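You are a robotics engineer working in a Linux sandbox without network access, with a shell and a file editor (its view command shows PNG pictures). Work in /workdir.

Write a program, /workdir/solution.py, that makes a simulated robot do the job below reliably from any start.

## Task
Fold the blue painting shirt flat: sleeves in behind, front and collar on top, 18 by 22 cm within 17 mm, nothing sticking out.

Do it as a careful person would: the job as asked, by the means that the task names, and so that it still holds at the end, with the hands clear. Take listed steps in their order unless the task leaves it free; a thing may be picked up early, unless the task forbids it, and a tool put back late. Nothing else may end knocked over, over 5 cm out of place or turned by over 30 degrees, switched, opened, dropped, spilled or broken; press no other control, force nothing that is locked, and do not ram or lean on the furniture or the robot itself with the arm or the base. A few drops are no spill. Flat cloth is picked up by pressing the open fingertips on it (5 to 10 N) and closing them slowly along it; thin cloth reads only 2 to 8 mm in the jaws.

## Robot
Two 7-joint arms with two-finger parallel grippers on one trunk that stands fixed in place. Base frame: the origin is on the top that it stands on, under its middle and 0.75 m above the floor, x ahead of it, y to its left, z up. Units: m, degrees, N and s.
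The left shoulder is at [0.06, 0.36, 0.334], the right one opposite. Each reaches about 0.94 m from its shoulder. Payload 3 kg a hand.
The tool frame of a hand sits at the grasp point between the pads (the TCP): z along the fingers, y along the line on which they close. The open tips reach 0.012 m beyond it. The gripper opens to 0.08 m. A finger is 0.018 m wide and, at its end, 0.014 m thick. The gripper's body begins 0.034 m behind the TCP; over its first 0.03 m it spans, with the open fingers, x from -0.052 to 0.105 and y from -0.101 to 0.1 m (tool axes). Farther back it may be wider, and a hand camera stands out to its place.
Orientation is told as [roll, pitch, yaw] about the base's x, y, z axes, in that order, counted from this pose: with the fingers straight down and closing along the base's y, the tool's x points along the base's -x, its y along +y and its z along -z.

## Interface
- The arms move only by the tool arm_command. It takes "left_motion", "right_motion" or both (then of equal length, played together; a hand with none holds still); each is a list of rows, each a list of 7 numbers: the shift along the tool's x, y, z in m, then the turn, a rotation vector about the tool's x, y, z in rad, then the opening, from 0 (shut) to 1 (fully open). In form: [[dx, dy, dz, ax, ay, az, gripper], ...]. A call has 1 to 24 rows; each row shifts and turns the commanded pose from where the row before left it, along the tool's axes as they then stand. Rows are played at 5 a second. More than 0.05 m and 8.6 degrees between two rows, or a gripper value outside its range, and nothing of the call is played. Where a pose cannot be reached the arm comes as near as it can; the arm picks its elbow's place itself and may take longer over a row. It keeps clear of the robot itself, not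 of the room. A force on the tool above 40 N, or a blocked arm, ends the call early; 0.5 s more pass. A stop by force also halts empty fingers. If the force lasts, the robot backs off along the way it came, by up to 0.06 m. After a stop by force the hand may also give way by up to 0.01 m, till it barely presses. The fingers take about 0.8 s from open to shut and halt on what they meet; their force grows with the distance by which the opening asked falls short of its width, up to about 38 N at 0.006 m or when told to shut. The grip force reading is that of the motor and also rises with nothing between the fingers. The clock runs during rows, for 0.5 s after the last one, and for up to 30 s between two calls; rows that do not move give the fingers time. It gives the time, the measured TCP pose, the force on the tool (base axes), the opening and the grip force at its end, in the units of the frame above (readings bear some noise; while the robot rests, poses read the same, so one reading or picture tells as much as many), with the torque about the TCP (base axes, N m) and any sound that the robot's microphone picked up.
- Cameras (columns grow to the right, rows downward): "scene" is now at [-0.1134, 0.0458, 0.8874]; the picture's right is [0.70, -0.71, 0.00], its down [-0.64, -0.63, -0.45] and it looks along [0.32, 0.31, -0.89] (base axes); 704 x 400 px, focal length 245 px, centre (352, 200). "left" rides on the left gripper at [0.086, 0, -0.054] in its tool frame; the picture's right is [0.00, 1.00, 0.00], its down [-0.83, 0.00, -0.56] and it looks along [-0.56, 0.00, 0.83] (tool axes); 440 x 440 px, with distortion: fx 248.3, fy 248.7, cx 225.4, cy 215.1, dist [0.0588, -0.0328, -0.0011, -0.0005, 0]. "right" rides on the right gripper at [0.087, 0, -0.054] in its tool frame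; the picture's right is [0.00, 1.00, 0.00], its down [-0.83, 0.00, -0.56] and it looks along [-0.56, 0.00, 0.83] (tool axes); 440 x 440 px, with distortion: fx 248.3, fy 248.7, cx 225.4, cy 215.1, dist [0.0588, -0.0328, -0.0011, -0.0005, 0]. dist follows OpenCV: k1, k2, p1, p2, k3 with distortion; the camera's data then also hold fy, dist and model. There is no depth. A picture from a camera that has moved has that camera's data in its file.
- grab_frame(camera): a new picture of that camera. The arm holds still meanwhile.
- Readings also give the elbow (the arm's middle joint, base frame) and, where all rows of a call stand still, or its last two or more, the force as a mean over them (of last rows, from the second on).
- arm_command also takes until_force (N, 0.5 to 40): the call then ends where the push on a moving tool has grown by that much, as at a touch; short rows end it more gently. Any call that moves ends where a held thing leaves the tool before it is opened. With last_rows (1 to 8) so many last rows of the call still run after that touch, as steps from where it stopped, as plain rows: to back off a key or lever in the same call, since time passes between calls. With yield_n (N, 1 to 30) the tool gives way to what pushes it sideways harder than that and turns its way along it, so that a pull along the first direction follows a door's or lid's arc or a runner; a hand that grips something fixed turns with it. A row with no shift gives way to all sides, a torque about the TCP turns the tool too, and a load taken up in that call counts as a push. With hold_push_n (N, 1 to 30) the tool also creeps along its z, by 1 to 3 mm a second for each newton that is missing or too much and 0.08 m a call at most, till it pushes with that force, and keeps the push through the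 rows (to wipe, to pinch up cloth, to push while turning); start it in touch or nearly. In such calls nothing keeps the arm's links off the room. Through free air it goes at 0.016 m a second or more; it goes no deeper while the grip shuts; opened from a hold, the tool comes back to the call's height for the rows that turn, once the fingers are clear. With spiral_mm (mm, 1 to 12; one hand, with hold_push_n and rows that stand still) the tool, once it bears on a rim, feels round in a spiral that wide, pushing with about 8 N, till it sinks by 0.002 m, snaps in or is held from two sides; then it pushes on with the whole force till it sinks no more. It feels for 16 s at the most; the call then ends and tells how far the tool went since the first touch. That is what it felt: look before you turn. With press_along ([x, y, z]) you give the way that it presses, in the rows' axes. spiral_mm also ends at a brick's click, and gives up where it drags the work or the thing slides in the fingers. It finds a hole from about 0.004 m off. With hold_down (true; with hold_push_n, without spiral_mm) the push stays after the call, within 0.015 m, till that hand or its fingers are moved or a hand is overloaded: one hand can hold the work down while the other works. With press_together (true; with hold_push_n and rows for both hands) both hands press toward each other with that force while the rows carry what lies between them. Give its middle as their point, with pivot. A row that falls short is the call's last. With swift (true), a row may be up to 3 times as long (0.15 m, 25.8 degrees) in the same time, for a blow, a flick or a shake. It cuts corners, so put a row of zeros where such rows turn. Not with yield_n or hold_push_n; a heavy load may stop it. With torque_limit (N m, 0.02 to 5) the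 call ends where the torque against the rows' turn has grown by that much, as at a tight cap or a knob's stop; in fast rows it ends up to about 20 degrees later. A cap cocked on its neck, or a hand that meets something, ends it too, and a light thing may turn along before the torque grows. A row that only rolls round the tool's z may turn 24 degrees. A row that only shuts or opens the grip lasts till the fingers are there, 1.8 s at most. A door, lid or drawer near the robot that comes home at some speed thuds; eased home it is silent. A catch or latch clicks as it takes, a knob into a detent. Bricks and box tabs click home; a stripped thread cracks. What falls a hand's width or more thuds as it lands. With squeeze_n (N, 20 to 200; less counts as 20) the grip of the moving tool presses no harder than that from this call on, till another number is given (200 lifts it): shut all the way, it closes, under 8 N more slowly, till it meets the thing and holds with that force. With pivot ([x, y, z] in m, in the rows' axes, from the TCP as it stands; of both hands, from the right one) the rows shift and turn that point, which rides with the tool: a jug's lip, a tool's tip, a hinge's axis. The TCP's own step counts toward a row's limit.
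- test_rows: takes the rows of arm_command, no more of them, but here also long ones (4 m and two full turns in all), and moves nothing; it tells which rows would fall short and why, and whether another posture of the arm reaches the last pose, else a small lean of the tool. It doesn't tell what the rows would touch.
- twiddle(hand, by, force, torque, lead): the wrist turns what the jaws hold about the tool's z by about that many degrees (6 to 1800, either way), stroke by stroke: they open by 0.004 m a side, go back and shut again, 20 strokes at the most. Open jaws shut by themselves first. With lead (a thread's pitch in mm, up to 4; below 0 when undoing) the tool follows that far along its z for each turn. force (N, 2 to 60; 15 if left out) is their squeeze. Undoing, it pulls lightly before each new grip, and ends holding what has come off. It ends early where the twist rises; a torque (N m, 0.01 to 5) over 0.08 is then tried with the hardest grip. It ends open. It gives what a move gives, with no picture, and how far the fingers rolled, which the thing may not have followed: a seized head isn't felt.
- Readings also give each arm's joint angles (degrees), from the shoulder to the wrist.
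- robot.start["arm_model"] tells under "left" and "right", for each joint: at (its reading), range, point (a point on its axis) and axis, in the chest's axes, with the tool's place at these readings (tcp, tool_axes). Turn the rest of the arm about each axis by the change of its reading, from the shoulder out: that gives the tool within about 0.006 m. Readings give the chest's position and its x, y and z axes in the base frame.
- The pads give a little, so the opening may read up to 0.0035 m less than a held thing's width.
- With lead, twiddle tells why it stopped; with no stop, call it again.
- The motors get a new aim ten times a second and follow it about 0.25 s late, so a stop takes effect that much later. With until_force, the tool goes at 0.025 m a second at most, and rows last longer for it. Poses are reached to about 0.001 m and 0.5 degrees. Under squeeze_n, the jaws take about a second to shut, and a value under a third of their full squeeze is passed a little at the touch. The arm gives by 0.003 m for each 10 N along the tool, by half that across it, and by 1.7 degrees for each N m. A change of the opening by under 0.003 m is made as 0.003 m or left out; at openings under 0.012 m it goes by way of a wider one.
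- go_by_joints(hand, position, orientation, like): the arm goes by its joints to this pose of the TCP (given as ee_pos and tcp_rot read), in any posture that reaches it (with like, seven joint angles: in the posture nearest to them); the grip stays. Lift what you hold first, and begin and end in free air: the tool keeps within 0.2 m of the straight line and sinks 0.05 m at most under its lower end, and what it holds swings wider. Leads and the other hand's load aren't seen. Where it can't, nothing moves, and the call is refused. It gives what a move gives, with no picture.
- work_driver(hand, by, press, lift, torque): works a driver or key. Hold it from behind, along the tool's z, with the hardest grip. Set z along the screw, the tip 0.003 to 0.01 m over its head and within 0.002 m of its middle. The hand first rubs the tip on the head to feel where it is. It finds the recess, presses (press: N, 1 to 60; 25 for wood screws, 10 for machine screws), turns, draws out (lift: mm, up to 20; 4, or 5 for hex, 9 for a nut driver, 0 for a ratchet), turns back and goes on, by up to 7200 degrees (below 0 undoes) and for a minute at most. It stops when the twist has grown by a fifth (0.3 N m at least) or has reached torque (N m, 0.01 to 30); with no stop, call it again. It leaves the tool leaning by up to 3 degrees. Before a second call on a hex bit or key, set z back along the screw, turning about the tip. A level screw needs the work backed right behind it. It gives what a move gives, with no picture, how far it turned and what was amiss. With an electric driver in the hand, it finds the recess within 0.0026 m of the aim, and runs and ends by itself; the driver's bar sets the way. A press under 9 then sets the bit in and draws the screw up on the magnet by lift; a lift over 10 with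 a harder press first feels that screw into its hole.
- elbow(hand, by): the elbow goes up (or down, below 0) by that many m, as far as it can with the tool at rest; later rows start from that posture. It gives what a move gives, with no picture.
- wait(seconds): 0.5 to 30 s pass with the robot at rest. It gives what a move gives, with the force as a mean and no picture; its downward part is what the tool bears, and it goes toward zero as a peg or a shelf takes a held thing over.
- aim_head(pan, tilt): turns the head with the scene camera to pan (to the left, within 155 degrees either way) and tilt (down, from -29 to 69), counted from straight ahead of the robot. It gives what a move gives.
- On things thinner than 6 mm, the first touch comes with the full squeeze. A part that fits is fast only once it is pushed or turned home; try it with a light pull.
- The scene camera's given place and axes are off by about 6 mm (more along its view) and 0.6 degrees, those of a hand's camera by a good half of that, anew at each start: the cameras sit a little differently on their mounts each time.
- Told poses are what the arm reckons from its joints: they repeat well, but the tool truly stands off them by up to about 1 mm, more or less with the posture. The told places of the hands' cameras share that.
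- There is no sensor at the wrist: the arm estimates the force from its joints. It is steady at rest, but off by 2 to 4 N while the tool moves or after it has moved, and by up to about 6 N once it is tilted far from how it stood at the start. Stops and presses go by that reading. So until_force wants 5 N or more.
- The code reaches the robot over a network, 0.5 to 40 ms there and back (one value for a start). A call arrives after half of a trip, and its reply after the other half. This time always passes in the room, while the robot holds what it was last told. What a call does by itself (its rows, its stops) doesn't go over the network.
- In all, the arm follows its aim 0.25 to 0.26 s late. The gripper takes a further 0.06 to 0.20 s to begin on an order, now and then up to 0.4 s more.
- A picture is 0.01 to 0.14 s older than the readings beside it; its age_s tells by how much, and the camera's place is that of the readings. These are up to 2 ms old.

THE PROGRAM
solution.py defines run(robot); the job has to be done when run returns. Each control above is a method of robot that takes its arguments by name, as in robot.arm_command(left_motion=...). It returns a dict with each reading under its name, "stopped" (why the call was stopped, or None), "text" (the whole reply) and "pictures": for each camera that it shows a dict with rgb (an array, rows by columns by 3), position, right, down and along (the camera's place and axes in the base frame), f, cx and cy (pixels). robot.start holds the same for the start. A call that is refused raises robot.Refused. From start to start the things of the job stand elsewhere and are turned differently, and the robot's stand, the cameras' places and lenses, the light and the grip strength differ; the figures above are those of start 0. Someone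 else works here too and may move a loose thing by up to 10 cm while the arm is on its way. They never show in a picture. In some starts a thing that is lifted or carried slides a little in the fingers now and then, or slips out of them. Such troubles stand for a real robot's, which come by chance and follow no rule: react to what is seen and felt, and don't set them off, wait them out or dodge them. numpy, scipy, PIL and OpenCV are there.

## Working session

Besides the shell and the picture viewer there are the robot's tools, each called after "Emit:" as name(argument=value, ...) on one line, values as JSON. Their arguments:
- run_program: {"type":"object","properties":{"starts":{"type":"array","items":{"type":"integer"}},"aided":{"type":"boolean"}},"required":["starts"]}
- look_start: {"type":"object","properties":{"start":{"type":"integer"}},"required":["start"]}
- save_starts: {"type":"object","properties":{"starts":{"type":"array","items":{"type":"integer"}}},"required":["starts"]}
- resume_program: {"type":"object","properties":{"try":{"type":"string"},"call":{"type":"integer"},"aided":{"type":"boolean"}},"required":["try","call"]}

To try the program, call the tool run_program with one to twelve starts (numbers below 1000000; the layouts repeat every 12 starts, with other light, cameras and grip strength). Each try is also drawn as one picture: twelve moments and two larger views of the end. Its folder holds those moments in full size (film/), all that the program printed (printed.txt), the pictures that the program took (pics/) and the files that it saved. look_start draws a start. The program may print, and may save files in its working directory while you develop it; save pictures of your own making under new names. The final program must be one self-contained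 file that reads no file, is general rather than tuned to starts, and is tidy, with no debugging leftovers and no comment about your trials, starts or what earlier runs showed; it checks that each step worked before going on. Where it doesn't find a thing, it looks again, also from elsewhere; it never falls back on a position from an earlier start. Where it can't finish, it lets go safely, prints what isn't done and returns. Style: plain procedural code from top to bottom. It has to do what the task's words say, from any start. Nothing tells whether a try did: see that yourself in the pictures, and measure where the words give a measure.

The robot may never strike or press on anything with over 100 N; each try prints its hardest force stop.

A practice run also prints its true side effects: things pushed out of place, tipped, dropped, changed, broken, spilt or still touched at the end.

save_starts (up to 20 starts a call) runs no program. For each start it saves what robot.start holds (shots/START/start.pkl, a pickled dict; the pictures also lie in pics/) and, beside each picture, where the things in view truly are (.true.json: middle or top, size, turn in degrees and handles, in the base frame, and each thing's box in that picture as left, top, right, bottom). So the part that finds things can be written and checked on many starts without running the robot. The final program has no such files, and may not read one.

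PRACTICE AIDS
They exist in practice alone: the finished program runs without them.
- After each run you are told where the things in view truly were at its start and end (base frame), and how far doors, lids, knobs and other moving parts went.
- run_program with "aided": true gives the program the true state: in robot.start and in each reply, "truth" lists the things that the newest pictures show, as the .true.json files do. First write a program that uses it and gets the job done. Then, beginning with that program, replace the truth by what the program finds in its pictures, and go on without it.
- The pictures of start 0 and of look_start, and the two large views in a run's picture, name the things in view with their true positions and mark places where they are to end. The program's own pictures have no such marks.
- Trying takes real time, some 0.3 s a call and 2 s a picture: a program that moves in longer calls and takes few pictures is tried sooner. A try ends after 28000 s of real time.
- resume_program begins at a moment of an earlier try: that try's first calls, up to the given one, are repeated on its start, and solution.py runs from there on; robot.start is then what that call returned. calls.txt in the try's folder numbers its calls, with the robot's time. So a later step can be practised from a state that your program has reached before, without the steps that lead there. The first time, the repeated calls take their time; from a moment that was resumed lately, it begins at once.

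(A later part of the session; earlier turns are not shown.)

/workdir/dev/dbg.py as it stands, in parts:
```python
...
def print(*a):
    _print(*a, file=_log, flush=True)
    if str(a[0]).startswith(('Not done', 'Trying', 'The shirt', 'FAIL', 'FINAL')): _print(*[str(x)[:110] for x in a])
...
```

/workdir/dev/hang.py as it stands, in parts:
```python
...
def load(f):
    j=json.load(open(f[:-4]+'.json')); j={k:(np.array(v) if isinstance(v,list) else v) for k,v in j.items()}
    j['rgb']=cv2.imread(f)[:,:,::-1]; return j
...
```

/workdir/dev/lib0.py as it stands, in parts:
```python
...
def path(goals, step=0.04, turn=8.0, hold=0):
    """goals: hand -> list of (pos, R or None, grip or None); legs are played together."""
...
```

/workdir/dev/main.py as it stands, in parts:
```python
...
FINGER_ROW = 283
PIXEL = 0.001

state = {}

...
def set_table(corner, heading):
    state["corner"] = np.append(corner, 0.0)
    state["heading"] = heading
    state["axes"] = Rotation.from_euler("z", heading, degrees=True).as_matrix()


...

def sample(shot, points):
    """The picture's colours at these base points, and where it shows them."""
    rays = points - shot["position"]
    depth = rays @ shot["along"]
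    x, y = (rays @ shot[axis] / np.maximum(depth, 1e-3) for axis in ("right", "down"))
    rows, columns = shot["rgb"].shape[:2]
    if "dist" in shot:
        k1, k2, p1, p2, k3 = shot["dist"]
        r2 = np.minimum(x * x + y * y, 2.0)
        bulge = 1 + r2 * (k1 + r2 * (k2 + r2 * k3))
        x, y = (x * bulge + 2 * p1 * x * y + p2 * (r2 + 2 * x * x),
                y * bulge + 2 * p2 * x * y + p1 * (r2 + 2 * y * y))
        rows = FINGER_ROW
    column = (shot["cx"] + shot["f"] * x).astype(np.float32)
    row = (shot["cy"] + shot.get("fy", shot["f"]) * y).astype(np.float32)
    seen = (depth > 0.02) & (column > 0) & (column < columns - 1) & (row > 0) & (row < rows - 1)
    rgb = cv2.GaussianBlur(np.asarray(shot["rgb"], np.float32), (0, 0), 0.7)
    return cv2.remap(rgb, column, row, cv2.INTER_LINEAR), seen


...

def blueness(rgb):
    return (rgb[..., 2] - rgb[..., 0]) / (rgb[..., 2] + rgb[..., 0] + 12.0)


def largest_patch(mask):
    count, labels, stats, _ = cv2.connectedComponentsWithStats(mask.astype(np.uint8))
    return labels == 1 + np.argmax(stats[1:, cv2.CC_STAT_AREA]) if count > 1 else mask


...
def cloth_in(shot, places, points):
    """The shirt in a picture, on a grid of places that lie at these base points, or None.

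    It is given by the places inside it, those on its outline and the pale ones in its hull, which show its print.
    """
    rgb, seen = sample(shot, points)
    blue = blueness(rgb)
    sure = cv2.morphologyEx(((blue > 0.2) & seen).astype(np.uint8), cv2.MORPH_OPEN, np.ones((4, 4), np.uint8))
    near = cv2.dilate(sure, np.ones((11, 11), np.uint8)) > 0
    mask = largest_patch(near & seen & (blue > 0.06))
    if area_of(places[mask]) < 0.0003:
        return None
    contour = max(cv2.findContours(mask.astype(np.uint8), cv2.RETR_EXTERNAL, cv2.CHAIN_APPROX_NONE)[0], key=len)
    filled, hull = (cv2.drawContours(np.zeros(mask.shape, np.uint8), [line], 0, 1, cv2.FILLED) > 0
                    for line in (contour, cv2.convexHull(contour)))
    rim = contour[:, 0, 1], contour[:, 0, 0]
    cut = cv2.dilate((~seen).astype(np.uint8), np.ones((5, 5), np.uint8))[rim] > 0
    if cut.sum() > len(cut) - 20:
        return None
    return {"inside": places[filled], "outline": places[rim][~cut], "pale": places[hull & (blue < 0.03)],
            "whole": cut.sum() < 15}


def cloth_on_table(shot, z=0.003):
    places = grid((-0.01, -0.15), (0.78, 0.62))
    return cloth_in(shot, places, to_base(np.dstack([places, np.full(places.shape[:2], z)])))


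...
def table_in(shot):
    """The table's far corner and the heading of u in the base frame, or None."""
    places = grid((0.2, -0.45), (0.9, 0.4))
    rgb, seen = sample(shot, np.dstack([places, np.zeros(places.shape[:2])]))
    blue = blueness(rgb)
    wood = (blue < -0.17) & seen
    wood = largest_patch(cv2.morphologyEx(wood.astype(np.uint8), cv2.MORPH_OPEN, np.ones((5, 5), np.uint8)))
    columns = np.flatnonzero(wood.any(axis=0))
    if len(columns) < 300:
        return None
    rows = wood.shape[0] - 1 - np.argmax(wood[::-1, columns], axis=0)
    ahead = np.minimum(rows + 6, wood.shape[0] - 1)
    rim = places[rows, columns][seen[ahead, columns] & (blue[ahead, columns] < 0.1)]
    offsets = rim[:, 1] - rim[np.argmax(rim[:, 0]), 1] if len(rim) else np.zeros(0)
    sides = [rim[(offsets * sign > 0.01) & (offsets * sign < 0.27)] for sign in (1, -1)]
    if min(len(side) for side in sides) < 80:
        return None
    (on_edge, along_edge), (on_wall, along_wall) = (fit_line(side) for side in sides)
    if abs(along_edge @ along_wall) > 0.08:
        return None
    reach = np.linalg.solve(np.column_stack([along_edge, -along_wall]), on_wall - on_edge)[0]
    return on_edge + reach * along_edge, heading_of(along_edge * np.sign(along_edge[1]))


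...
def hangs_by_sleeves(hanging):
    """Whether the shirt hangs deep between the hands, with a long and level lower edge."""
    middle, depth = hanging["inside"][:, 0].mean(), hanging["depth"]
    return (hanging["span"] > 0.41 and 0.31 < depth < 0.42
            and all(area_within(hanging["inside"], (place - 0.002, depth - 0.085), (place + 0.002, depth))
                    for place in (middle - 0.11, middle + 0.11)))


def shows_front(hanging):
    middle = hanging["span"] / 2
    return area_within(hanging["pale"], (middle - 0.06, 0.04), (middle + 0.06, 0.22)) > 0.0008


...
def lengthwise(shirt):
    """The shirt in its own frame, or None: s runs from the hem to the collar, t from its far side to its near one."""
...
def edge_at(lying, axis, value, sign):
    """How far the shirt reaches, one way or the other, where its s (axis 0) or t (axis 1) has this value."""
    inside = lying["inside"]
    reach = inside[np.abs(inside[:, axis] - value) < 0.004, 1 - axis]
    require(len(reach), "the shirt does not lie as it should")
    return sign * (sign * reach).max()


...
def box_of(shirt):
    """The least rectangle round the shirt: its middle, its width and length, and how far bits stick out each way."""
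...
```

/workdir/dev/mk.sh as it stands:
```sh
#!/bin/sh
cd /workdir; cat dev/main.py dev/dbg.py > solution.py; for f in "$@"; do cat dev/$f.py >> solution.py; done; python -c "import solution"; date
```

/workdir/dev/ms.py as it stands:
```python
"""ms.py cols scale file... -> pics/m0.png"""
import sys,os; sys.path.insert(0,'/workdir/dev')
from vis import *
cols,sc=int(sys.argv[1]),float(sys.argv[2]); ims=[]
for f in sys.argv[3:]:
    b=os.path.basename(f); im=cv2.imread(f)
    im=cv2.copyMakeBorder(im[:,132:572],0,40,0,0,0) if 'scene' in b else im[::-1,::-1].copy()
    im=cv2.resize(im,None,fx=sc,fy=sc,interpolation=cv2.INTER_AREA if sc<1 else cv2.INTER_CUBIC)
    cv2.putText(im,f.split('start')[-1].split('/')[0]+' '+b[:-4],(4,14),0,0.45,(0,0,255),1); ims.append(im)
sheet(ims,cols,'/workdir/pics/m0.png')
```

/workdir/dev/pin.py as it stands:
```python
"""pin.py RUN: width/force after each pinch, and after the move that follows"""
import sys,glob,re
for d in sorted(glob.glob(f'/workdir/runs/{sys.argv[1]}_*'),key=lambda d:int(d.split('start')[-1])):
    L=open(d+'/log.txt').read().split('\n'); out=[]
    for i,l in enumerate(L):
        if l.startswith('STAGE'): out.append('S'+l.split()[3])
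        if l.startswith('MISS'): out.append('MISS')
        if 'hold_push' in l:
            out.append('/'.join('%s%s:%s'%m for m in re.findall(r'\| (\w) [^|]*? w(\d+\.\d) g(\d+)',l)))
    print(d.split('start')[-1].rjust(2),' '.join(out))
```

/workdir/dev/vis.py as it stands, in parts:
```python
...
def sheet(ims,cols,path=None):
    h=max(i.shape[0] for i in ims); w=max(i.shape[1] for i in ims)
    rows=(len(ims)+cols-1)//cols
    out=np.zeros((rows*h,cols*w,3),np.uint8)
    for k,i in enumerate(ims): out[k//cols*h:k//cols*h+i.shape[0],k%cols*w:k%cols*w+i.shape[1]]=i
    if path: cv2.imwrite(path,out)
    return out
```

Emit:
run_program(starts=[33,43,48,49,50,51,53,54,55,56,58,64], aided=true)

```text
start 33: the program ran to its end; ended at 230 s after 99 calls; force stops 0; side effects: none; picture: runs/036_start33/film.png
truly, at the start (base frame, m): blue painting shirt middle [0.31, 0.127, 0.022], its own corners (two of the hem, then the upper outer ends) [[0.321, 0.181, 0.003], [0.312, 0.12, 0.002], [0.24, 0.138, 0.001], [0.428, 0.094, 0.002]], the middle of its top edge [0.311, 0.069, 0.002], 22% lying open
truly, at the end (base frame, m): blue painting shirt middle [0.516, -0.054, 0.014], its own corners (two of the hem, then the upper outer ends) [[0.609, -0.086, 0.009], [0.596, -0.133, 0.011], [0.438, -0.078, 0.01], [0.582, -0.006, 0.021]], the middle of its top edge [0.58, -0.128, 0.012], 25% lying open
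The shirt is folded.
FINAL 0 Sf 1 2 3 4 [0.176 0.214] 0.038

start 43: the program ran to its end; ended at 214 s after 112 calls; force stops 0; side effects: none; picture: runs/036_start43/film.png
truly, at the start (base frame, m): blue painting shirt middle [0.217, 0.022, 0.022], its own corners (two of the hem, then the upper outer ends) [[0.254, 0.064, 0.003], [0.216, 0.015, 0.002], [0.162, 0.066, 0.001], [0.303, -0.066, 0.002]], the middle of its top edge [0.189, -0.028, 0.002], 22% lying open
truly, at the end (base frame, m): blue painting shirt middle [0.321, -0.062, 0.011], its own corners (two of the hem, then the upper outer ends) [[0.511, -0.073, 0.001], [0.274, 0.112, 0.002], [0.158, 0.106, 0.001], [0.467, -0.247, 0.009]], the middle of its top edge [0.295, -0.079, 0.005], 51% lying open
Trying again: it found no way there; nothing moved
Trying again: the sleeves were not found
Not done: the shirt is not folded as asked.
FINAL 0 df miss miss 0 df df 0 0 0.041

start 48: the program ran to its end; ended at 263 s after 109 calls; force stops 0; side effects: none; picture: runs/036_start48/film.png
truly, at the start (base frame, m): blue painting shirt middle [0.295, 0.14, 0.022], its own corners (two of the hem, then the upper outer ends) [[0.301, 0.196, 0.003], [0.298, 0.134, 0.002], [0.225, 0.143, 0.001], [0.416, 0.12, 0.002]], the middle of its top edge [0.302, 0.083, 0.002], 22% lying open
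truly, at the end (base frame, m): blue painting shirt middle [0.505, -0.056, 0.014], its own corners (two of the hem, then the upper outer ends) [[0.601, -0.11, 0.01], [0.568, -0.139, 0.016], [0.447, -0.077, 0.009], [0.558, -0.016, 0.008]], the middle of its top edge [0.558, -0.135, 0.022], 25% lying open
Trying again: the shoulders could not be picked up
The shirt is folded.
FINAL 0 Sf 1 2 3 miss 3 4 [0.175 0.21 ] 0.042

start 49: the program ran to its end; ended at 246 s after 99 calls; force stops 0; side effects: none; picture: runs/036_start49/film.png
truly, at the start (base frame, m): blue painting shirt middle [0.315, 0.122, 0.022], its own corners (two of the hem, then the upper outer ends) [[0.333, 0.174, 0.003], [0.317, 0.115, 0.002], [0.248, 0.14, 0.001], [0.429, 0.075, 0.002]], the middle of its top edge [0.31, 0.064, 0.002], 22% lying open
truly, at the end (base frame, m): blue painting shirt middle [0.496, -0.058, 0.013], its own corners (two of the hem, then the upper outer ends) [[0.589, -0.126, 0.019], [0.565, -0.159, 0.014], [0.444, -0.083, 0.009], [0.537, -0.011, 0.009]], the middle of its top edge [0.562, -0.121, 0.009], 27% lying open
The shirt is folded.
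FINAL 0 Sf 1 2 3 4 [0.184 0.217] 0.037

start 50: the program ran to its end; ended at 229 s after 99 calls; force stops 0; side effects: none; picture: runs/036_start50/film.png
truly, at the start (base frame, m): blue painting shirt middle [0.251, 0.139, 0.022], its own corners (two of the hem, then the upper outer ends) [[0.287, 0.182, 0.003], [0.25, 0.132, 0.002], [0.195, 0.181, 0.001], [0.339, 0.054, 0.002]], the middle of its top edge [0.224, 0.088, 0.002], 22% lying open
truly, at the end (base frame, m): blue painting shirt middle [0.498, -0.058, 0.014], its own corners (two of the hem, then the upper outer ends) [[0.607, -0.11, 0.012], [0.558, -0.17, 0.019], [0.464, -0.08, 0.008], [0.536, -0.027, 0.009]], the middle of its top edge [0.551, -0.124, 0.025], 27% lying open
The shirt is folded.
FINAL 0 Sf 1 2 3 4 [0.18  0.217] 0.038

start 51: the program ran to its end; ended at 273 s after 110 calls; force stops 0; side effects: none; picture: runs/036_start51/film.png
truly, at the start (base frame, m): blue painting shirt middle [0.298, 0.084, 0.022], its own corners (two of the hem, then the upper outer ends) [[0.317, 0.136, 0.003], [0.3, 0.077, 0.002], [0.231, 0.103, 0.001], [0.411, 0.035, 0.002]], the middle of its top edge [0.292, 0.026, 0.002], 22% lying open
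truly, at the end (base frame, m): blue painting shirt middle [0.454, -0.091, 0.014], its own corners (two of the hem, then the upper outer ends) [[0.543, -0.157, 0.019], [0.506, -0.206, 0.014], [0.421, -0.13, 0.008], [0.494, -0.035, 0.013]], the middle of its top edge [0.497, -0.143, 0.008], 26% lying open
Trying again: the shoulders could not be picked up
The shirt is folded.
FINAL 0 Sf 1 2 3 miss 3 4 [0.182 0.218] 0.043

start 53: the program ran to its end; ended at 303 s after 135 calls; force stops 0; side effects: none; picture: runs/036_start53/film.png
truly, at the start (base frame, m): blue painting shirt middle [0.22, 0.077, 0.022], its own corners (two of the hem, then the upper outer ends) [[0.237, 0.13, 0.003], [0.221, 0.07, 0.002], [0.152, 0.095, 0.001], [0.334, 0.032, 0.002]], the middle of its top edge [0.215, 0.02, 0.002], 22% lying open
truly, at the end (base frame, m): blue painting shirt middle [0.472, -0.083, 0.014], its own corners (two of the hem, then the upper outer ends) [[0.572, -0.159, 0.018], [0.541, -0.187, 0.025], [0.422, -0.121, 0.015], [0.507, 0.002, 0.013]], the middle of its top edge [0.528, -0.143, 0.02], 26% lying open
The shirt is folded.
FINAL 0 miss miss d Sf 1 2 3 4 [0.175 0.225] 0.037

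start 54: the program ran to its end; ended at 230 s after 92 calls; force stops 0; side effects: none; picture: runs/036_start54/film.png
truly, at the start (base frame, m): blue painting shirt middle [0.241, 0.11, 0.022], its own corners (two of the hem, then the upper outer ends) [[0.254, 0.164, 0.003], [0.243, 0.103, 0.002], [0.172, 0.122, 0.001], [0.359, 0.074, 0.002]], the middle of its top edge [0.241, 0.052, 0.002], 22% lying open
truly, at the end (base frame, m): blue painting shirt middle [0.417, 0.009, 0.007], its own corners (two of the hem, then the upper outer ends) [[0.591, -0.131, 0.016], [0.529, -0.186, 0.014], [0.314, 0.075, 0.019], [0.389, 0.147, 0.014]], the middle of its top edge [0.291, 0.162, 0.003], 54% lying open
Trying again: the near side could not be picked up
Not done: the shirt is not folded as asked.
FINAL 0 Sf 1 2 miss 2 0 [0.195 0.45 ] 0.027

start 55: the program ran to its end; ended at 233 s after 98 calls; force stops 0; side effects: none; picture: runs/036_start55/film.png
truly, at the start (base frame, m): blue painting shirt middle [0.217, 0.022, 0.022], its own corners (two of the hem, then the upper outer ends) [[0.254, 0.064, 0.003], [0.216, 0.015, 0.002], [0.162, 0.066, 0.001], [0.303, -0.066, 0.002]], the middle of its top edge [0.189, -0.028, 0.002], 22% lying open
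truly, at the end (base frame, m): blue painting shirt middle [0.432, -0.133, 0.015], its own corners (two of the hem, then the upper outer ends) [[0.526, -0.192, 0.011], [0.495, -0.229, 0.011], [0.424, -0.149, 0.016], [0.444, -0.079, 0.009]], the middle of its top edge [0.504, -0.192, 0.014], 26% lying open
The shirt is folded.
FINAL 0 Sf 1 2 3 4 [0.182 0.218] 0.046

start 56: the program ran to its end; ended at 228 s after 99 calls; force stops 0; side effects: none; picture: runs/036_start56/film.png
truly, at the start (base frame, m): blue painting shirt middle [0.251, 0.102, 0.022], its own corners (two of the hem, then the upper outer ends) [[0.247, 0.157, 0.003], [0.255, 0.096, 0.002], [0.181, 0.093, 0.001], [0.374, 0.102, 0.002]], the middle of its top edge [0.267, 0.046, 0.002], 22% lying open
truly, at the end (base frame, m): blue painting shirt middle [0.502, -0.05, 0.014], its own corners (two of the hem, then the upper outer ends) [[0.61, -0.102, 0.013], [0.578, -0.122, 0.018], [0.456, -0.089, 0.009], [0.54, 0.012, 0.01]], the middle of its top edge [0.571, -0.116, 0.017], 26% lying open
The shirt is folded.
FINAL 0 Sf 1 2 3 4 [0.172 0.219] 0.037

start 58: the program ran to its end; ended at 240 s after 98 calls; force stops 0; side effects: none; picture: runs/036_start58/film.png
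truly, at the start (base frame, m): blue painting shirt middle [0.246, 0.092, 0.022], its own corners (two of the hem, then the upper outer ends) [[0.274, 0.14, 0.003], [0.246, 0.085, 0.002], [0.184, 0.125, 0.001], [0.347, 0.022, 0.002]], the middle of its top edge [0.228, 0.037, 0.002], 22% lying open
truly, at the end (base frame, m): blue painting shirt middle [0.502, -0.053, 0.014], its own corners (two of the hem, then the upper outer ends) [[0.609, -0.117, 0.015], [0.576, -0.147, 0.018], [0.472, -0.071, 0.009], [0.523, 0.028, 0.009]], the middle of its top edge [0.554, -0.116, 0.007], 27% lying open
The shirt is folded.
FINAL 0 Sf 1 2 3 4 [0.18  0.225] 0.047

start 64: the program ran to its end; ended at 231 s after 98 calls; force stops 0; side effects: none; picture: runs/036_start64/film.png
truly, at the start (base frame, m): blue painting shirt middle [0.165, 0.003, 0.022], its own corners (two of the hem, then the upper outer ends) [[0.175, 0.058, 0.003], [0.167, -0.004, 0.002], [0.095, 0.013, 0.001], [0.284, -0.028, 0.002]], the middle of its top edge [0.166, -0.055, 0.002], 22% lying open
truly, at the end (base frame, m): blue painting shirt middle [0.429, -0.124, 0.013], its own corners (two of the hem, then the upper outer ends) [[0.528, -0.189, 0.014], [0.494, -0.217, 0.012], [0.377, -0.165, 0.009], [0.473, -0.073, 0.009]], the middle of its top edge [0.489, -0.19, 0.012], 27% lying open
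The shirt is folded.
FINAL 0 Sf 1 2 3 4 [0.175 0.218] 0.036
```

```bash
cd /workdir && python dev/tv.py 036 left -1: 4 0.0008 0.04,0.36,0.0,0.27; grep -E "HANG|STAGE|MISS|ERROR|truth scene|SHORT|FAILED" runs/036_start43/log.txt | cut -c1-260; ls runs/036_start43/pics/*.png | xargs -n1 basename | tr '\n' ' '; echo; grep -A3 "^STAGE 2 -> 2" runs/036_start54/log.txt | grep STAGE; grep -A12 "^STAGE 2 -> 2" runs/036_start54/log.txt | grep -E "hold_push" | cut -c1-200;  grep -E "^STAGE" runs/036_start54/log.txt
```

```text
12
      truth scene [[-0.254, -0.064, 0.003], [-0.216, -0.015, 0.002], [-0.162, -0.066, 0.001], [-0.303, 0.066, 0.002], [-0.189, 0.028, 0.002]] [0.145 0.138] 0.22 0.065
STAGE 0 -> 0 area 0.0311 None
      truth scene [[0.46, -0.001, 0.188], [0.257, 0.221, 0.187], [0.166, 0.286, 0.5], [0.529, -0.07, 0.501], [0.327, 0.084, 0.418]] [0.525 0.001] 0.18 0.516
HANG span 0.508 depth 0.353 area 0.101 mid -0.013 False True
MISS
MISS
SWING FAILED right [0.44, 0.098, 0.15, -39.278, 0.0, 0.0, 0.024] Refused('it found no way there; nothing moved') | l 0.542 0.210 0.070 0 F[-1  1  2] w1.8 g36 J[ 39   4  34 164   7  22] e0.73 | r 0.240 0.039 0.227 90 F[ 0  0 -2] w30.0 g0 J[44 24 -6 99 -2 90] e0
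SWING FAILED right [0.424, 0.155, 0.29, -39.278, 0.0, 0.0, 0.024] Refused('it found no way there; nothing moved') | l 0.542 0.210 0.070 0 F[-1  1  2] w1.8 g36 J[ 39   4  34 164   7  22] e0.73 | r 0.240 0.039 0.227 90 F[ 0  0 -2] w30.0 g0 J[44 24 -6 99 -2 90] e
ERROR Refused('it found no way there; nothing moved') ['advance', 'lay_out_hem', 'take_far_end', 'take_tip', 'go_to', 'approach', 'swing', 'swing', 'call', '_answer']
STAGE 1 -> 0 area 0.0703 None
      truth scene [[0.175, 0.312, 0.453], [0.314, 0.119, 0.292], [0.537, -0.069, 0.507], [0.237, 0.26, 0.284], [0.401, 0.067, 0.325]] [0.518 0.   ] 0.15 0.524
HANG span 0.508 depth 0.264 area 0.083 mid -0.048 False True
      truth scene [[0.221, 0.274, 0.266], [0.251, 0.162, 0.468], [0.536, -0.068, 0.507], [0.18, 0.286, 0.501], [0.329, 0.092, 0.429]] [0.52 0.  ] 0.19 0.516
HANG span 0.506 depth 0.289 area 0.062 mid -0.058 False True
ERROR RuntimeError('the sleeves were not found') ['advance', 'lay_out_hem']
STAGE 1 -> 0 area 0.0779 None
000_left.png 000_right.png 000_scene.png 003_scene.png 005_left.png 009_left.png 013_left.png 026_right.png 030_right.png 039_scene.png 047_right.png 051_right.png 060_right.png 063_right.png 073_right.png 081_left.png 085_left.png 098_right.png 101_right.png 109_scene.png 116_right.png 119_right.png 127_scene.png 136_left.png 137_left.png 
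STAGE 2 -> 2 area 0.1082 {'origin': [0.082, 0.048], 'heading': -1.74, 'width': 0.242, 'length': 0.437}
177.8/771 n=11 hold_push_n | l 0.431 0.328 0.014 -162 F[-2  2 14] w3.0 g6 J[ 60  24   6 149 -18   8] e0.62 | r 0.106 0.272 0.015 -1 F[0 1 7] w0.0 g25 J[ 18  24   0 148   0   8] e0.21 
STAGE 0 -> 0 area 0.0316 None
STAGE 1 -> 1 area 0.1411 {'origin': [0.092, 0.063], 'heading': 0.449, 'width': 0.325, 'length': 0.433}
STAGE 2 -> 2 area 0.1082 {'origin': [0.082, 0.048], 'heading': -1.74, 'width': 0.242, 'length': 0.437}
STAGE 3 -> 2 area 0.1089 {'origin': [0.074, 0.056], 'heading': -1.92, 'width': 0.24, 'length': 0.445}
STAGE 3 -> 0 area 0.0814 {'origin': [0.074, 0.06], 'heading': -1.11, 'width': 0.193, 'length': 0.446}
```

View /workdir/pics/m1.png

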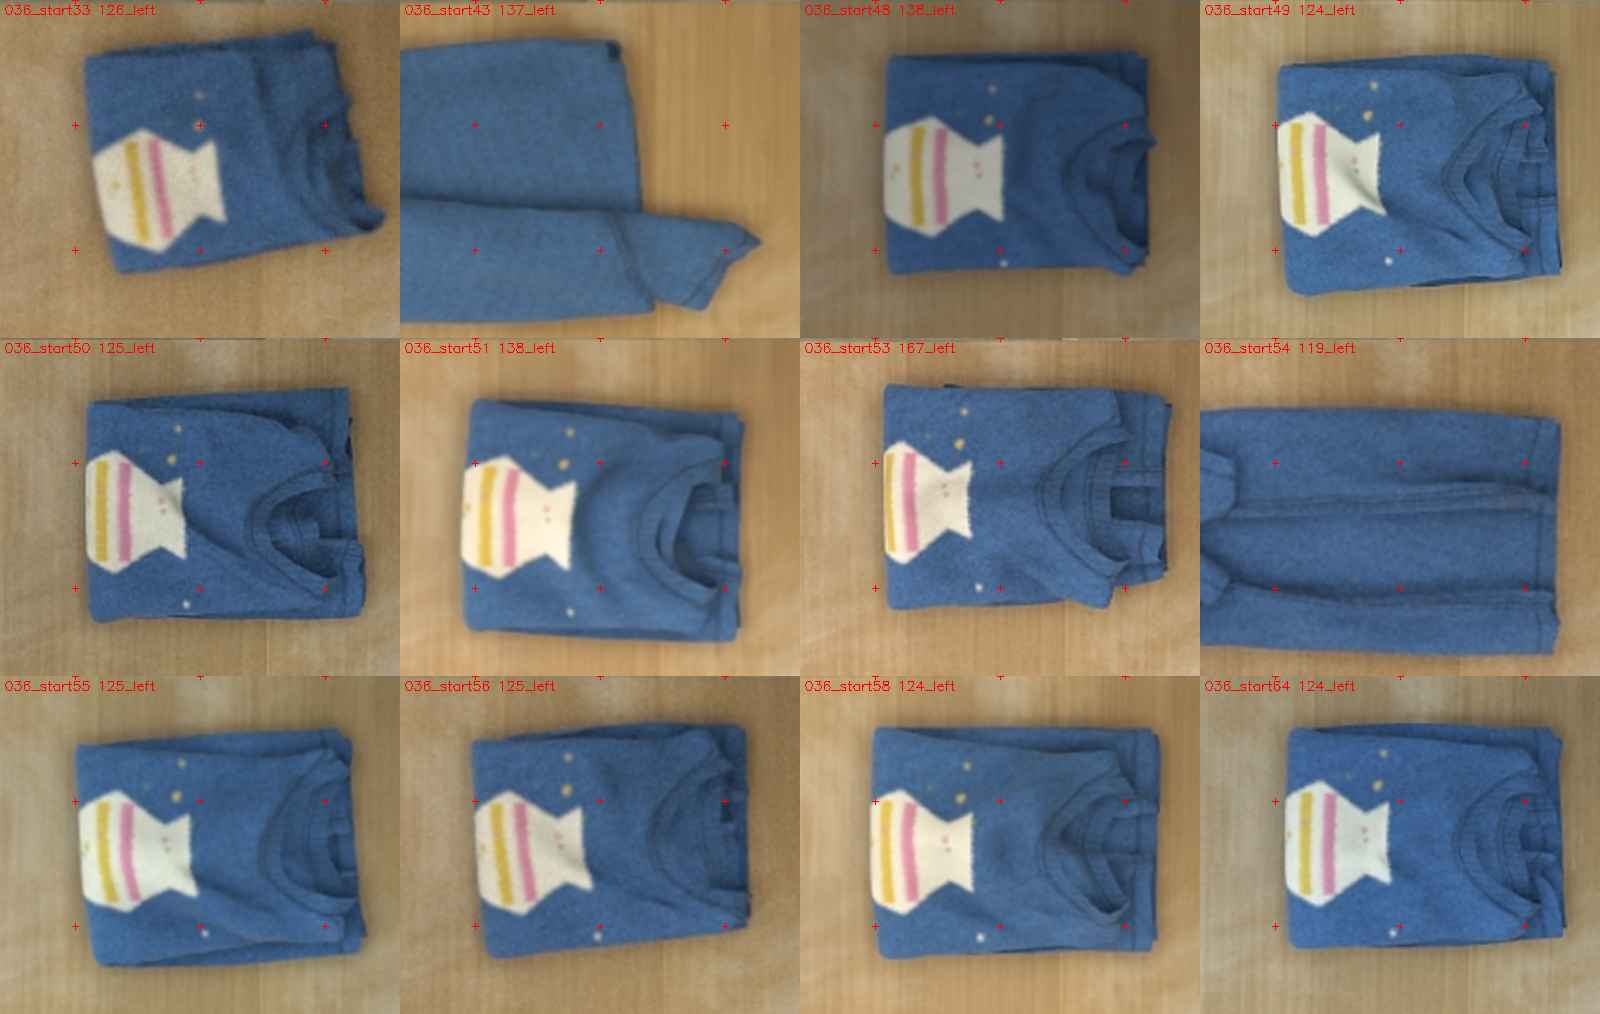

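```bash
cd /workdir && P=runs/036_start43/pics; python dev/ms.py 5 0.8 $P/039_scene.png $P/047_right.png $P/051_right.png $P/063_right.png $P/073_right.png $P/081_left.png $P/109_scene.png $P/116_right.png $P/127_scene.png $P/136_left.png; grep -B4 MISS runs/036_start43/log.txt | cut -c1-120; python dev/pin.py 036 | cut -c1-250
```

```text
 74.2/377 n=2  | r 0.216 0.098 0.034 230 F[-2  0  1] w23.8 g0 J[ 29  24   4 140  -7  16] e0.26 
 76.0/387 n=5 until_force | r 0.216 0.097 0.015 230 F[-1  0  2] w23.8 g0 J[ 28  28   4 139  -8  14] e0.25 
 79.3/407 n=11 hold_push_n | r 0.216 0.096 0.015 230 F[1 2 7] w0.0 g27 J[ 28  28   4 139  -8  13] e0.25 
 81.0/417 n=4  | r 0.216 0.097 0.082 230 F[ 0  0 -1] w30.0 g0 J[ 25  16   8 142  -6  22] e0.26 
MISS
--
 92.1/491 n=2  | r 0.209 0.095 0.034 224 F[0 2 0] w24.1 g0 J[ 29  25   3 139  -4  16] e0.26 
 93.9/504 n=5 until_force | r 0.209 0.095 0.015 224 F[0 1 2] w24.1 g0 J[ 30  28   2 138  -6  14] e0.25 
 97.2/529 n=11 hold_push_n | r 0.210 0.095 0.015 224 F[ 1 -1  7] w0.0 g28 J[ 30  28   2 138  -6  14] e0.25 
 98.9/541 n=4  | r 0.210 0.096 0.082 224 F[ 0  2 -1] w30.0 g0 J[ 27  17   5 141  -4  22] e0.26 
MISS
33 S0 l3.7:6 r2.5:26 l3.4:5/r3.1:6 S1 l4.0:7/r3.4:4 S2 l3.7:26/r3.4:2 S3 l2.2:26/r4.7:3 S4
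43 S0 l1.8:36 r2.0:36 r0.0:27 MISS r0.0:28 MISS S0 l4.3:5 r3.9:7 r2.2:36 S0
48 S0 l2.5:7 r3.4:6 l3.1:7/r3.4:5 S1 l5.3:6/r3.1:5 S2 l4.0:8/r4.0:10 S3 l0.0:20/r3.4:4 MISS S3 l3.1:26/r2.2:26 S4
49 S0 l2.8:6 r2.0:39 l2.8:12/r4.5:4 S1 l3.9:14/r3.6:39 S2 l2.8:4/r2.8:7 S3 l2.8:8/r4.5:10 S4
50 S0 l2.9:5 r3.6:8 l3.5:11/r3.1:6 S1 l3.4:33/r3.6:33 S2 l3.9:10/r3.5:7 S3 l2.7:5/r4.1:9 S4
51 S0 l3.5:5 r4.3:6 l3.9:7/r3.1:21 S1 l2.3:21/r4.7:6 S2 l3.5:21/r1.6:21 S3 l0.0:16/r3.5:21 MISS S3 l3.5:4/r5.1:6 S4
53 S0 l2.2:29 r0.0:23 MISS r0.0:23 MISS r4.1:9 r2.9:7 l3.6:8/r4.3:7 S1 l4.1:7/r3.8:7 S2 l2.9:5/r3.1:8 S3 l11.3:2/r10.8:1 S4
54 S0 l3.4:7 r2.7:5 l3.8:11/r4.6:9 S1 l2.7:32/r4.9:4 S2 l3.0:6/r0.0:25 MISS S2 l3.0:4/r3.8:7 S0
55 S0 l3.8:6 r2.2:29 l4.5:8/r4.1:4 S1 l3.4:29/r2.5:29 S2 l4.3:7/r2.3:30 S3 l2.2:29/r6.1:9 S4
56 S0 l2.1:32 r3.4:7 l3.6:9/r3.4:9 S1 l2.9:32/r2.9:32 S2 l2.9:5/r3.4:6 S3 l2.9:6/r4.2:12 S4
58 S0 l3.2:25 r3.5:7 l3.8:5/r3.5:6 S1 l4.6:8/r3.2:6 S2 l2.3:25/r2.9:7 S3 l5.2:6/r3.2:25 S4
64 S0 l3.1:7 r3.1:5 l3.4:5/r3.1:5 S1 l3.6:9/r3.9:8 S2 l3.9:27/r3.6:8 S3 l3.9:6/r4.2:7 S4
```

View /workdir/pics/m0.png

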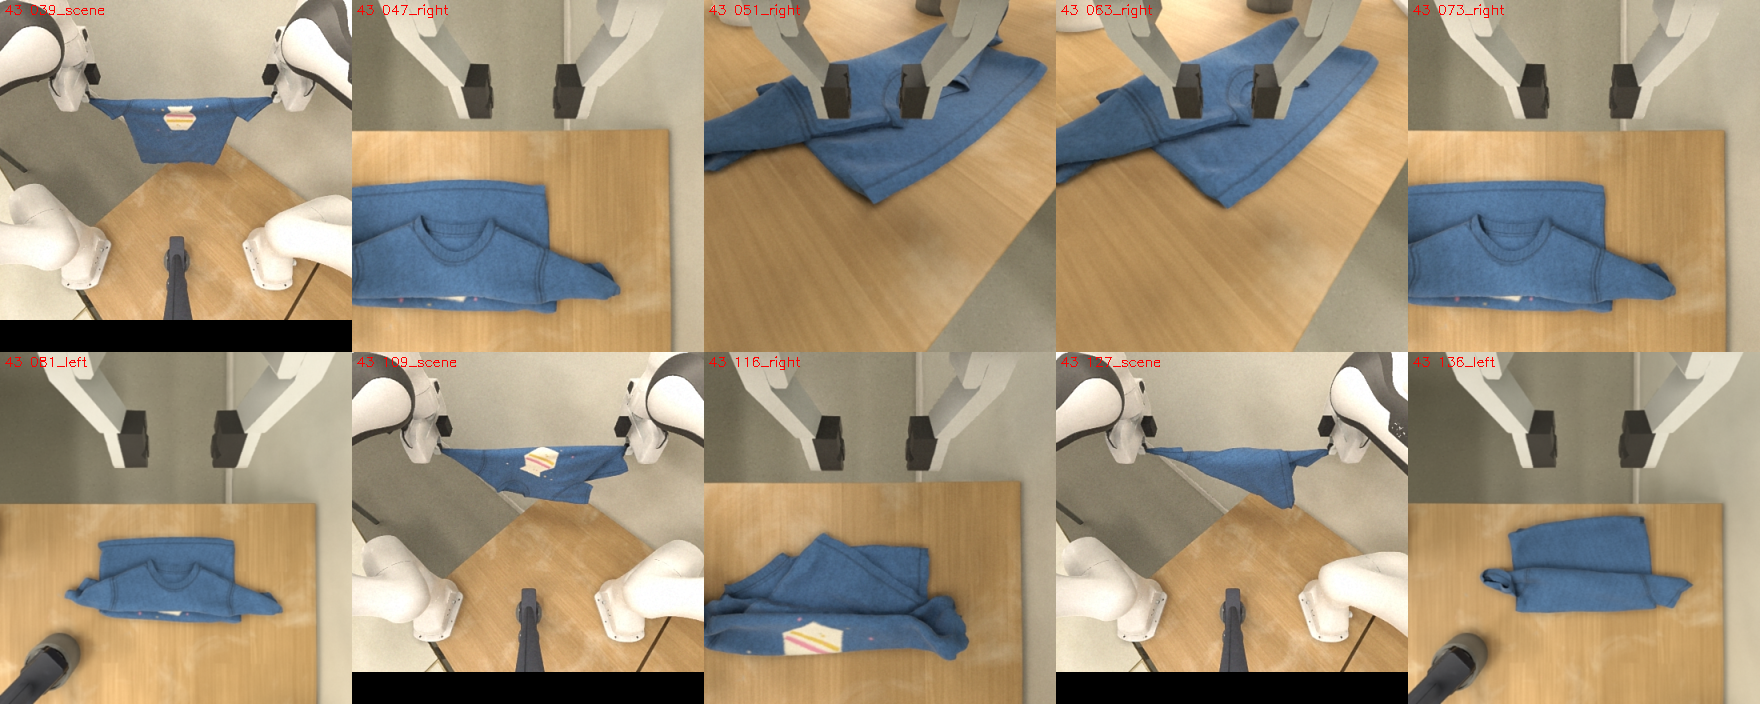

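```bash
cd /workdir && python dev/hang.py; python - <<'E'
import pickle,sys,numpy as np,cv2
sys.path.insert(0,'/workdir/dev'); import main as M
from vis import sheet
D=pickle.load(open('/tmp/hang.pkl','rb'))
print([(r[0],r[1]) for r in D if (r[0]=='S')!=bool(M.hangs_by_sleeves(r[3]))])
ims=[]
for r in D:
    if r[1] in('036_start43','036_start53','035_start46','036_start33'):
        h=r[3]; im=np.zeros((480,760,3),np.uint8)
        for k,c in (('inside',(200,80,0)),('pale',(255,255,255))):
            p=np.clip(((h[k]+(0.12,0.04))*1000).astype(int),0,(759,479)); im[p[:,1],p[:,0]]=c
        cv2.putText(im,r[1]+' '+r[0]+' %.3f'%h['depth'],(5,470),0,1,(0,0,255),2); ims.append(cv2.resize(im,None,fx=.4,fy=.4))
sheet(ims,5,'/workdir/pics/m0.png')
E
```

```text
92
[('S', '035_start46'), ('S', '036_start43')]
```

View /workdir/pics/m0.png

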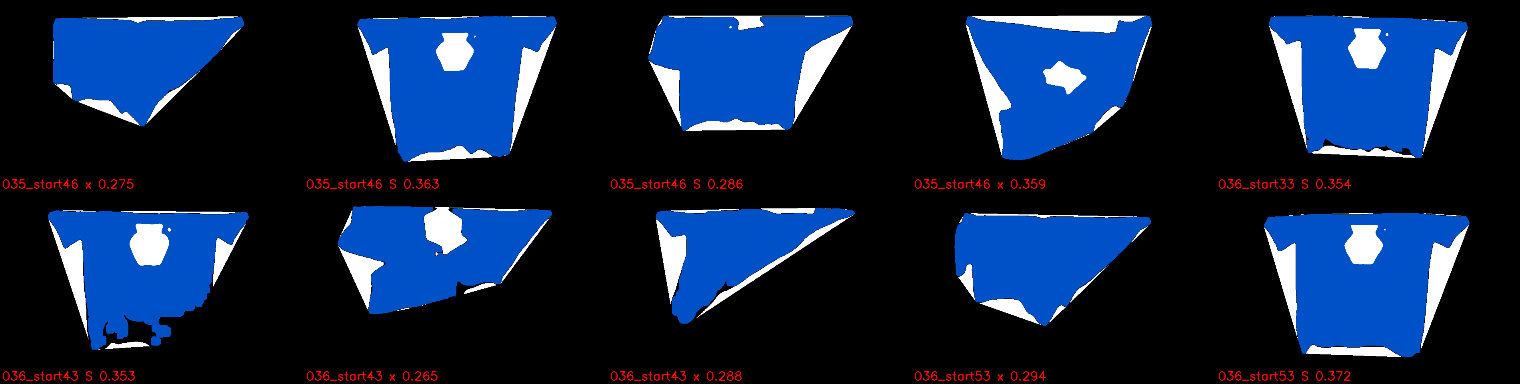

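```bash
cd /workdir && python - <<'E'
import glob,sys,numpy as np,cv2
sys.path.insert(0,'/workdir/dev'); import main as M
seen={}
for d in sorted(glob.glob('runs/0[23]*')):
    s=int(d.split('start')[-1])
    sc=sorted(glob.glob(d+'/pics/03*_scene.png')); 
    if not sc or s in seen: continue
    row=[]
    for f in (sc[0],d+'/pics/009_left.png',d+'/pics/026_right.png'):
        im=cv2.imread(f)
        if im is None: row+= [np.nan]*5; continue
        rgb=cv2.GaussianBlur(im[:,:,::-1].astype(np.float32),(0,0),0.7); b=M.blueness(rgb)
        if 'scene' not in f: b=b[:283]; rgb=rgb[:283]
        grey=np.median(b[(np.abs(rgb[...,1]*2-rgb[...,0]-rgb[...,2])<25)&(np.abs(b)<0.15)&(rgb.sum(2)>200)])
        m=M.largest_patch(b>max(grey,0)+0.08); m=cv2.erode(m.astype(np.uint8),np.ones((5,5),np.uint8))>0
        out=cv2.dilate(m.astype(np.uint8),np.ones((15,15),np.uint8))==0
        row+=[grey,*np.percentile(b[m],[2,50]),np.percentile(b[out],99.5),np.median(b[b<-0.13])]
    seen[s]=row
A=np.array(list(seen.values())); np.set_printoptions(linewidth=200,suppress=True)
print(len(A),'grey shirt2% shirt50% bg99.5 wood  x scene,left,right'); print(np.nanpercentile(A,[0,5,50,95,100],axis=0).round(2))
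for s in np.array(list(seen))[np.argsort(A[:,1])[:5]]: print(s,np.round(seen[s],2))
E
```

```text
57 grey shirt2% shirt50% bg99.5 wood  x scene,left,right
[[-0.09  0.16  0.22  0.01 -0.29 -0.13  0.2   0.25 -0.07 -0.3  -0.11  0.19  0.27 -0.11 -0.3 ]
 [-0.07  0.18  0.24  0.03 -0.27 -0.11  0.21  0.27 -0.07 -0.28 -0.11  0.21  0.28 -0.08 -0.29]
 [-0.04  0.22  0.27  0.07 -0.25 -0.06  0.25  0.32 -0.01 -0.24 -0.06  0.27  0.32 -0.04 -0.24]
 [ 0.01  0.26  0.31  0.11 -0.2  -0.01  0.29  0.36  0.12 -0.2  -0.03  0.3   0.37  0.02 -0.2 ]
 [ 0.01  0.27  0.32  0.13 -0.19  0.    0.3   0.38  0.15 -0.18 -0.01  0.32  0.39  0.31 -0.18]]
12 [-0.08  0.16  0.24  0.01 -0.28 -0.1   0.22  0.28 -0.07 -0.28 -0.1   0.23  0.28 -0.08 -0.28]
43 [-0.09  0.17  0.22  0.01 -0.29 -0.11  0.21  0.27  0.02 -0.29 -0.11  0.21  0.27 -0.06 -0.29]
18 [-0.07  0.18  0.24  0.04 -0.27 -0.07  0.24  0.31 -0.05 -0.26 -0.04  0.29  0.35 -0.02 -0.22]
4 [-0.07  0.18  0.26  0.03 -0.28   nan   nan   nan   nan   nan -0.11  0.2   0.28 -0.11 -0.3 ]
52 [-0.07  0.19  0.24  0.03 -0.27 -0.09  0.23  0.29  0.04 -0.27 -0.07  0.28  0.32 -0.05 -0.25][ WARN:0@0.222] global loadsave.cpp:275 findDecoder imread_('runs/021_start0/pics/009_left.png'): can't open/read file: check file path/integrity
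[ WARN:0@0.222] global loadsave.cpp:275 findDecoder imread_('runs/021_start0/pics/026_right.png'): can't open/read file: check file path/integrity
[ WARN:0@0.246] global loadsave.cpp:275 findDecoder imread_('runs/021_start1/pics/009_left.png'): can't open/read file: check file path/integrity
[ WARN:0@0.246] global loadsave.cpp:275 findDecoder imread_('runs/021_start1/pics/026_right.png'): can't open/read file: check file path/integrity
[ WARN:0@0.265] global loadsave.cpp:275 findDecoder imread_('runs/021_start10/pics/009_left.png'): can't open/read file: check file path/integrity
[ WARN:0@0.265] global loadsave.cpp:275 findDecoder imread_('runs/021_start10/pics/026_right.png'): can't open/read file: check file path/integrity
[ WARN:0@0.288] global loadsave.cpp:275 findDecoder imread_('runs/021_start11/pics/009_left.png'): can't open/read file: check file path/integrity
[ WARN:0@0.288] global loadsave.cpp:275 findDecoder imread_('runs/021_start11/pics/026_right.png'): can't open/read file: check file path/integrity
[ WARN:0@0.309] global loadsave.cpp:275 findDecoder imread_('runs/021_start2/pics/009_left.png'): can't open/read file: check file path/integrity
[ WARN:0@0.309] global loadsave.cpp:275 findDecoder imread_('runs/021_start2/pics/026_right.png'): can't open/read file: check file path/integrity
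[ WARN:0@0.330] global loadsave.cpp:275 findDecoder imread_('runs/021_start3/pics/009_left.png'): can't open/read file: check file path/integrity
[ WARN:0@0.330] global loadsave.cpp:275 findDecoder imread_('runs/021_start3/pics/026_right.png'): can't open/read file: check file path/integrity
[ WARN:0@0.351] global loadsave.cpp:275 findDecoder imread_('runs/021_start4/pics/009_left.png'): can't open/read file: check file path/integrity
[ WARN:0@0.388] global loadsave.cpp:275 findDecoder imread_('runs/021_start5/pics/009_left.png'): can't open/read file: check file path/integrity
[ WARN:0@0.388] global loadsave.cpp:275 findDecoder imread_('runs/021_start5/pics/026_right.png'): can't open/read file: check file path/integrity
[ WARN:0@0.408] global loadsave.cpp:275 findDecoder imread_('runs/021_start6/pics/009_left.png'): can't open/read file: check file path/integrity
[ WARN:0@0.408] global loadsave.cpp:275 findDecoder imread_('runs/021_start6/pics/026_right.png'): can't open/read file: check file path/integrity
[ WARN:0@0.431] global loadsave.cpp:275 findDecoder imread_('runs/021_start8/pics/009_left.png'): can't open/read file: check file path/integrity
[ WARN:0@0.431] global loadsave.cpp:275 findDecoder imread_('runs/021_start8/pics/026_right.png'): can't open/read file: check file path/integrity
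[ WARN:0@0.451] global loadsave.cpp:275 findDecoder imread_('runs/021_start9/pics/009_left.png'): can't open/read file: check file path/integrity
[ WARN:0@0.451] global loadsave.cpp:275 findDecoder imread_('runs/021_start9/pics/026_right.png'): can't open/read file: check file path/integrity
```

```bash
cd /workdir && cp dev/main.py dev/main_036.py && python - <<'E'
s=open('dev/main.py').read()
old=s[s.index('def blueness(rgb):'):s.index('def largest_patch')]
s=s.replace(old,'')
s=s.replace('''def sample(shot, points):
    """The picture's colours at these base points, and where it shows them."""''','''def blueness(shot):
    """How blue each pixel is; the camera's colour cast is told by the table's wood and taken out."""
    rgb = cv2.GaussianBlur(np.asarray(shot["rgb"], np.float32), (0, 0), 0.7)
    blue = (rgb[..., 2] - rgb[..., 0]) / (rgb[..., 2] + rgb[..., 0] + 12.0)
    wood = np.median(blue[blue < np.percentile(blue, 5) + 0.1])
    return blue - float(np.clip(wood - WOOD_BLUENESS, -0.08, 0.08))


def sample(shot, points):
    """The picture's blueness at these base points, and where it shows them."""''')
s=s.replace('''    rgb = cv2.GaussianBlur(np.asarray(shot["rgb"], np.float32), (0, 0), 0.7)
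    return cv2.remap(rgb, column, row, cv2.INTER_LINEAR), seen''','''    return cv2.remap(blueness(shot), column, row, cv2.INTER_LINEAR), seen''')
s=s.replace('''    rgb, seen = sample(shot, points)
    blue = blueness(rgb)
''','''    blue, seen = sample(shot, points)
''')
s=s.replace('''    rgb, seen = sample(shot, np.dstack([places, np.zeros(places.shape[:2])]))
    blue = blueness(rgb)
''','''    blue, seen = sample(shot, np.dstack([places, np.zeros(places.shape[:2])]))
''')
s=s.replace('(blue > 0.2) & seen','(blue > 0.17) & seen').replace('wood = (blue < -0.17) & seen','wood = (blue < -0.15) & seen')
s=s.replace('PIXEL = 0.001\n','PIXEL = 0.001\nWOOD_BLUENESS = -0.245\n')
open('dev/main.py','w').write(s)
E
cat > dev/cmp.py <<'E'
import glob,sys,re,os,numpy as np,cv2
sys.path.insert(0,'/workdir/dev'); import main as M, main_036 as O
from vis import load
np.set_printoptions(linewidth=200,suppress=True,precision=4)
T={}; casts=[]
for d in sorted(glob.glob('/workdir/runs/03[2356]*')):
    s=int(d.split('start')[-1])
    t=[l for l in open(d+'/log.txt') if l.startswith('TABLE')][-1]
    v=[float(x) for x in re.findall(r'-?\d+\.\d+',t)]
    for m in (M,O): m.set_table(np.array(v[:2]),v[2])
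    for f in ('003_scene','005_left'):
        p=load(f'{d}/pics/{f}.png'); a,b=M.table_in(p),O.table_in(p)
        if a is None or b is None: print(d,f,a,b); continue
        T.setdefault((s%12,f),[]).append([*(a[0]@np.array([[-1,-1],[1,-1]])*.7071),a[1],*(b[0]@np.array([[-1,-1],[1,-1]])*.7071),b[1]])
    for f in sorted(glob.glob(d+'/pics/*_left.png')+glob.glob(d+'/pics/*_right.png'))[2::2]:
        p=load(f); a,b=M.cloth_on_table(p),O.cloth_on_table(p)
        if (a is None)!=(b is None): print(f,a is None,b is None); continue
        if a is None: continue
        r=len(a['inside'])/len(b['inside']); casts.append(r)
        if abs(r-1)>0.03: print(f[14:],round(r,3),a['whole'],b['whole'])
print(np.percentile(casts,[0,5,50,95,100]))
for f in ('003_scene','005_left'):
    R=np.vstack([np.array(v)-np.mean(v,0) for k,v in T.items() if k[1]==f]); A=np.vstack([v for k,v in T.items() if k[1]==f])
    print(f,'sd new/old',R.std(0),'bias',(A[:,:3]-A[:,3:]).mean(0))
E
python dev/cmp.py; python dev/hang.py; python - <<'E'
import pickle,sys,numpy as np,cv2
sys.path.insert(0,'/workdir/dev'); import main as M
D=pickle.load(open('/tmp/hang.pkl','rb'))
print([(r[0],r[1]) for r in D if (r[0]=='S')!=bool(M.hangs_by_sleeves(r[3]))], [(r[1]) for r in D if r[0]=='S' and not M.shows_front(r[3])])
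print(np.percentile([r[3]['depth'] for r in D if r[0]=='S'],[0,2,10,50,90,100]))
E
```

```text
032_start24/pics/005_left.png 0.97 True True
033_start40/pics/114_right.png 1.034 False False
033_start40/pics/117_right.png 1.056 False False
033_start41/pics/117_right.png 0.967 False False
033_start43/pics/128_left.png 1.061 False False
033_start43/pics/131_left.png 1.052 False False
035_start33/pics/115_right.png 0.968 False False
035_start43/pics/112_right.png 1.951 False False
035_start43/pics/117_right.png 1.931 False False
035_start44/pics/111_right.png 1.035 False False
035_start44/pics/116_right.png 1.427 False False
035_start47/pics/115_right.png 1.642 False False
035_start52/pics/111_right.png 1.086 False False
035_start52/pics/116_right.png 1.098 False False
036_start43/pics/098_right.png 1.245 False False
036_start64/pics/005_left.png 0.969 True True
[0.9672 0.9843 0.9967 1.0206 1.9514]
003_scene sd new/old [0.0077 0.0061 0.277  0.0087 0.0064 0.2695] bias [-0.0018 -0.001  -0.0258]
005_left sd new/old [0.0033 0.0019 0.1566 0.0035 0.002  0.2295] bias [-0.0012 -0.0008 -0.1041]
92
[('S', '035_start46')] ['028_start19', '028_start19', '035_start46']
[0.286   0.32014 0.3288  0.358   0.3703  0.398  ]
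```

```bash
cd /workdir && cat > dev/w3.py <<'E'
import glob,sys,re,os,numpy as np,cv2
sys.path.insert(0,'/workdir/dev'); import main as M
from vis import load,sheet
np.set_printoptions(linewidth=200,suppress=True,precision=0)
rows=[];ims=[]
for run in sys.argv[1].split(','):
  for d in sorted(glob.glob(f'/workdir/runs/{run}*')):
    L=open(d+'/log.txt').read()
    v=[float(x) for x in re.findall(r'-?\d+\.\d+',re.findall(r'TABLE.*',L)[-1])]
    M.set_table(np.array(v[:2]),v[2]); prev=None; n2=0
    for f in sorted(glob.glob(d+'/pics/*_left.png'))[2:]:
        p=load(f)
        if abs(p['position'][2]-0.48)>0.01: continue
        s=M.cloth_on_table(p); l=s and M.lengthwise(s)
        if not l or abs(l['length']-0.44)>0.03: continue
        if 0.22<l['width']<0.28: prev=l; n2+=1
        elif l['width']<0.215 and prev is not None:
            w=[M.edge_at(l,0,x,1)-M.edge_at(l,0,x,-1) for x in (0.015,0.1,0.2,0.3,0.36,0.39)]
            b=M.box_of(s)[1][0]; rows.append([*w,b,prev['width'],n2/1000])
            if n2>1 or b>0.188 or b<0.173: print(d[14:],n2,np.array(rows[-1][:-1])*1000)
            break
A=np.array(rows)*1000; F=A[A[:,-1]<1.5]; print(len(F),'first try: mean',F.mean(0),'sd',F.std(0))
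E
python dev/w3.py 032,033,035,036
```

```text
032_start25 1 [176. 186. 187. 185. 181. 178. 188. 234.]
032_start26 2 [173. 180. 181. 171. 164. 158. 182. 252.]
032_start31 2 [182. 194. 189. 175. 171. 166. 195. 249.]
032_start33 1 [165. 168. 167. 162. 160. 156. 172. 251.]
033_start26 2 [178. 195. 188. 175. 167. 164. 198. 237.]
035_start45 1 [162. 171. 168. 163. 158. 153. 171. 252.]
035_start57 1 [177. 186. 190. 187. 186. 179. 193. 251.]
036_start54 2 [188. 195. 193. 184. 182. 176. 197. 241.]
39 first try: mean [170. 178. 178. 173. 171. 166. 180. 249.   1.] sd [7. 5. 5. 7. 8. 8. 5. 6. 0.]
```

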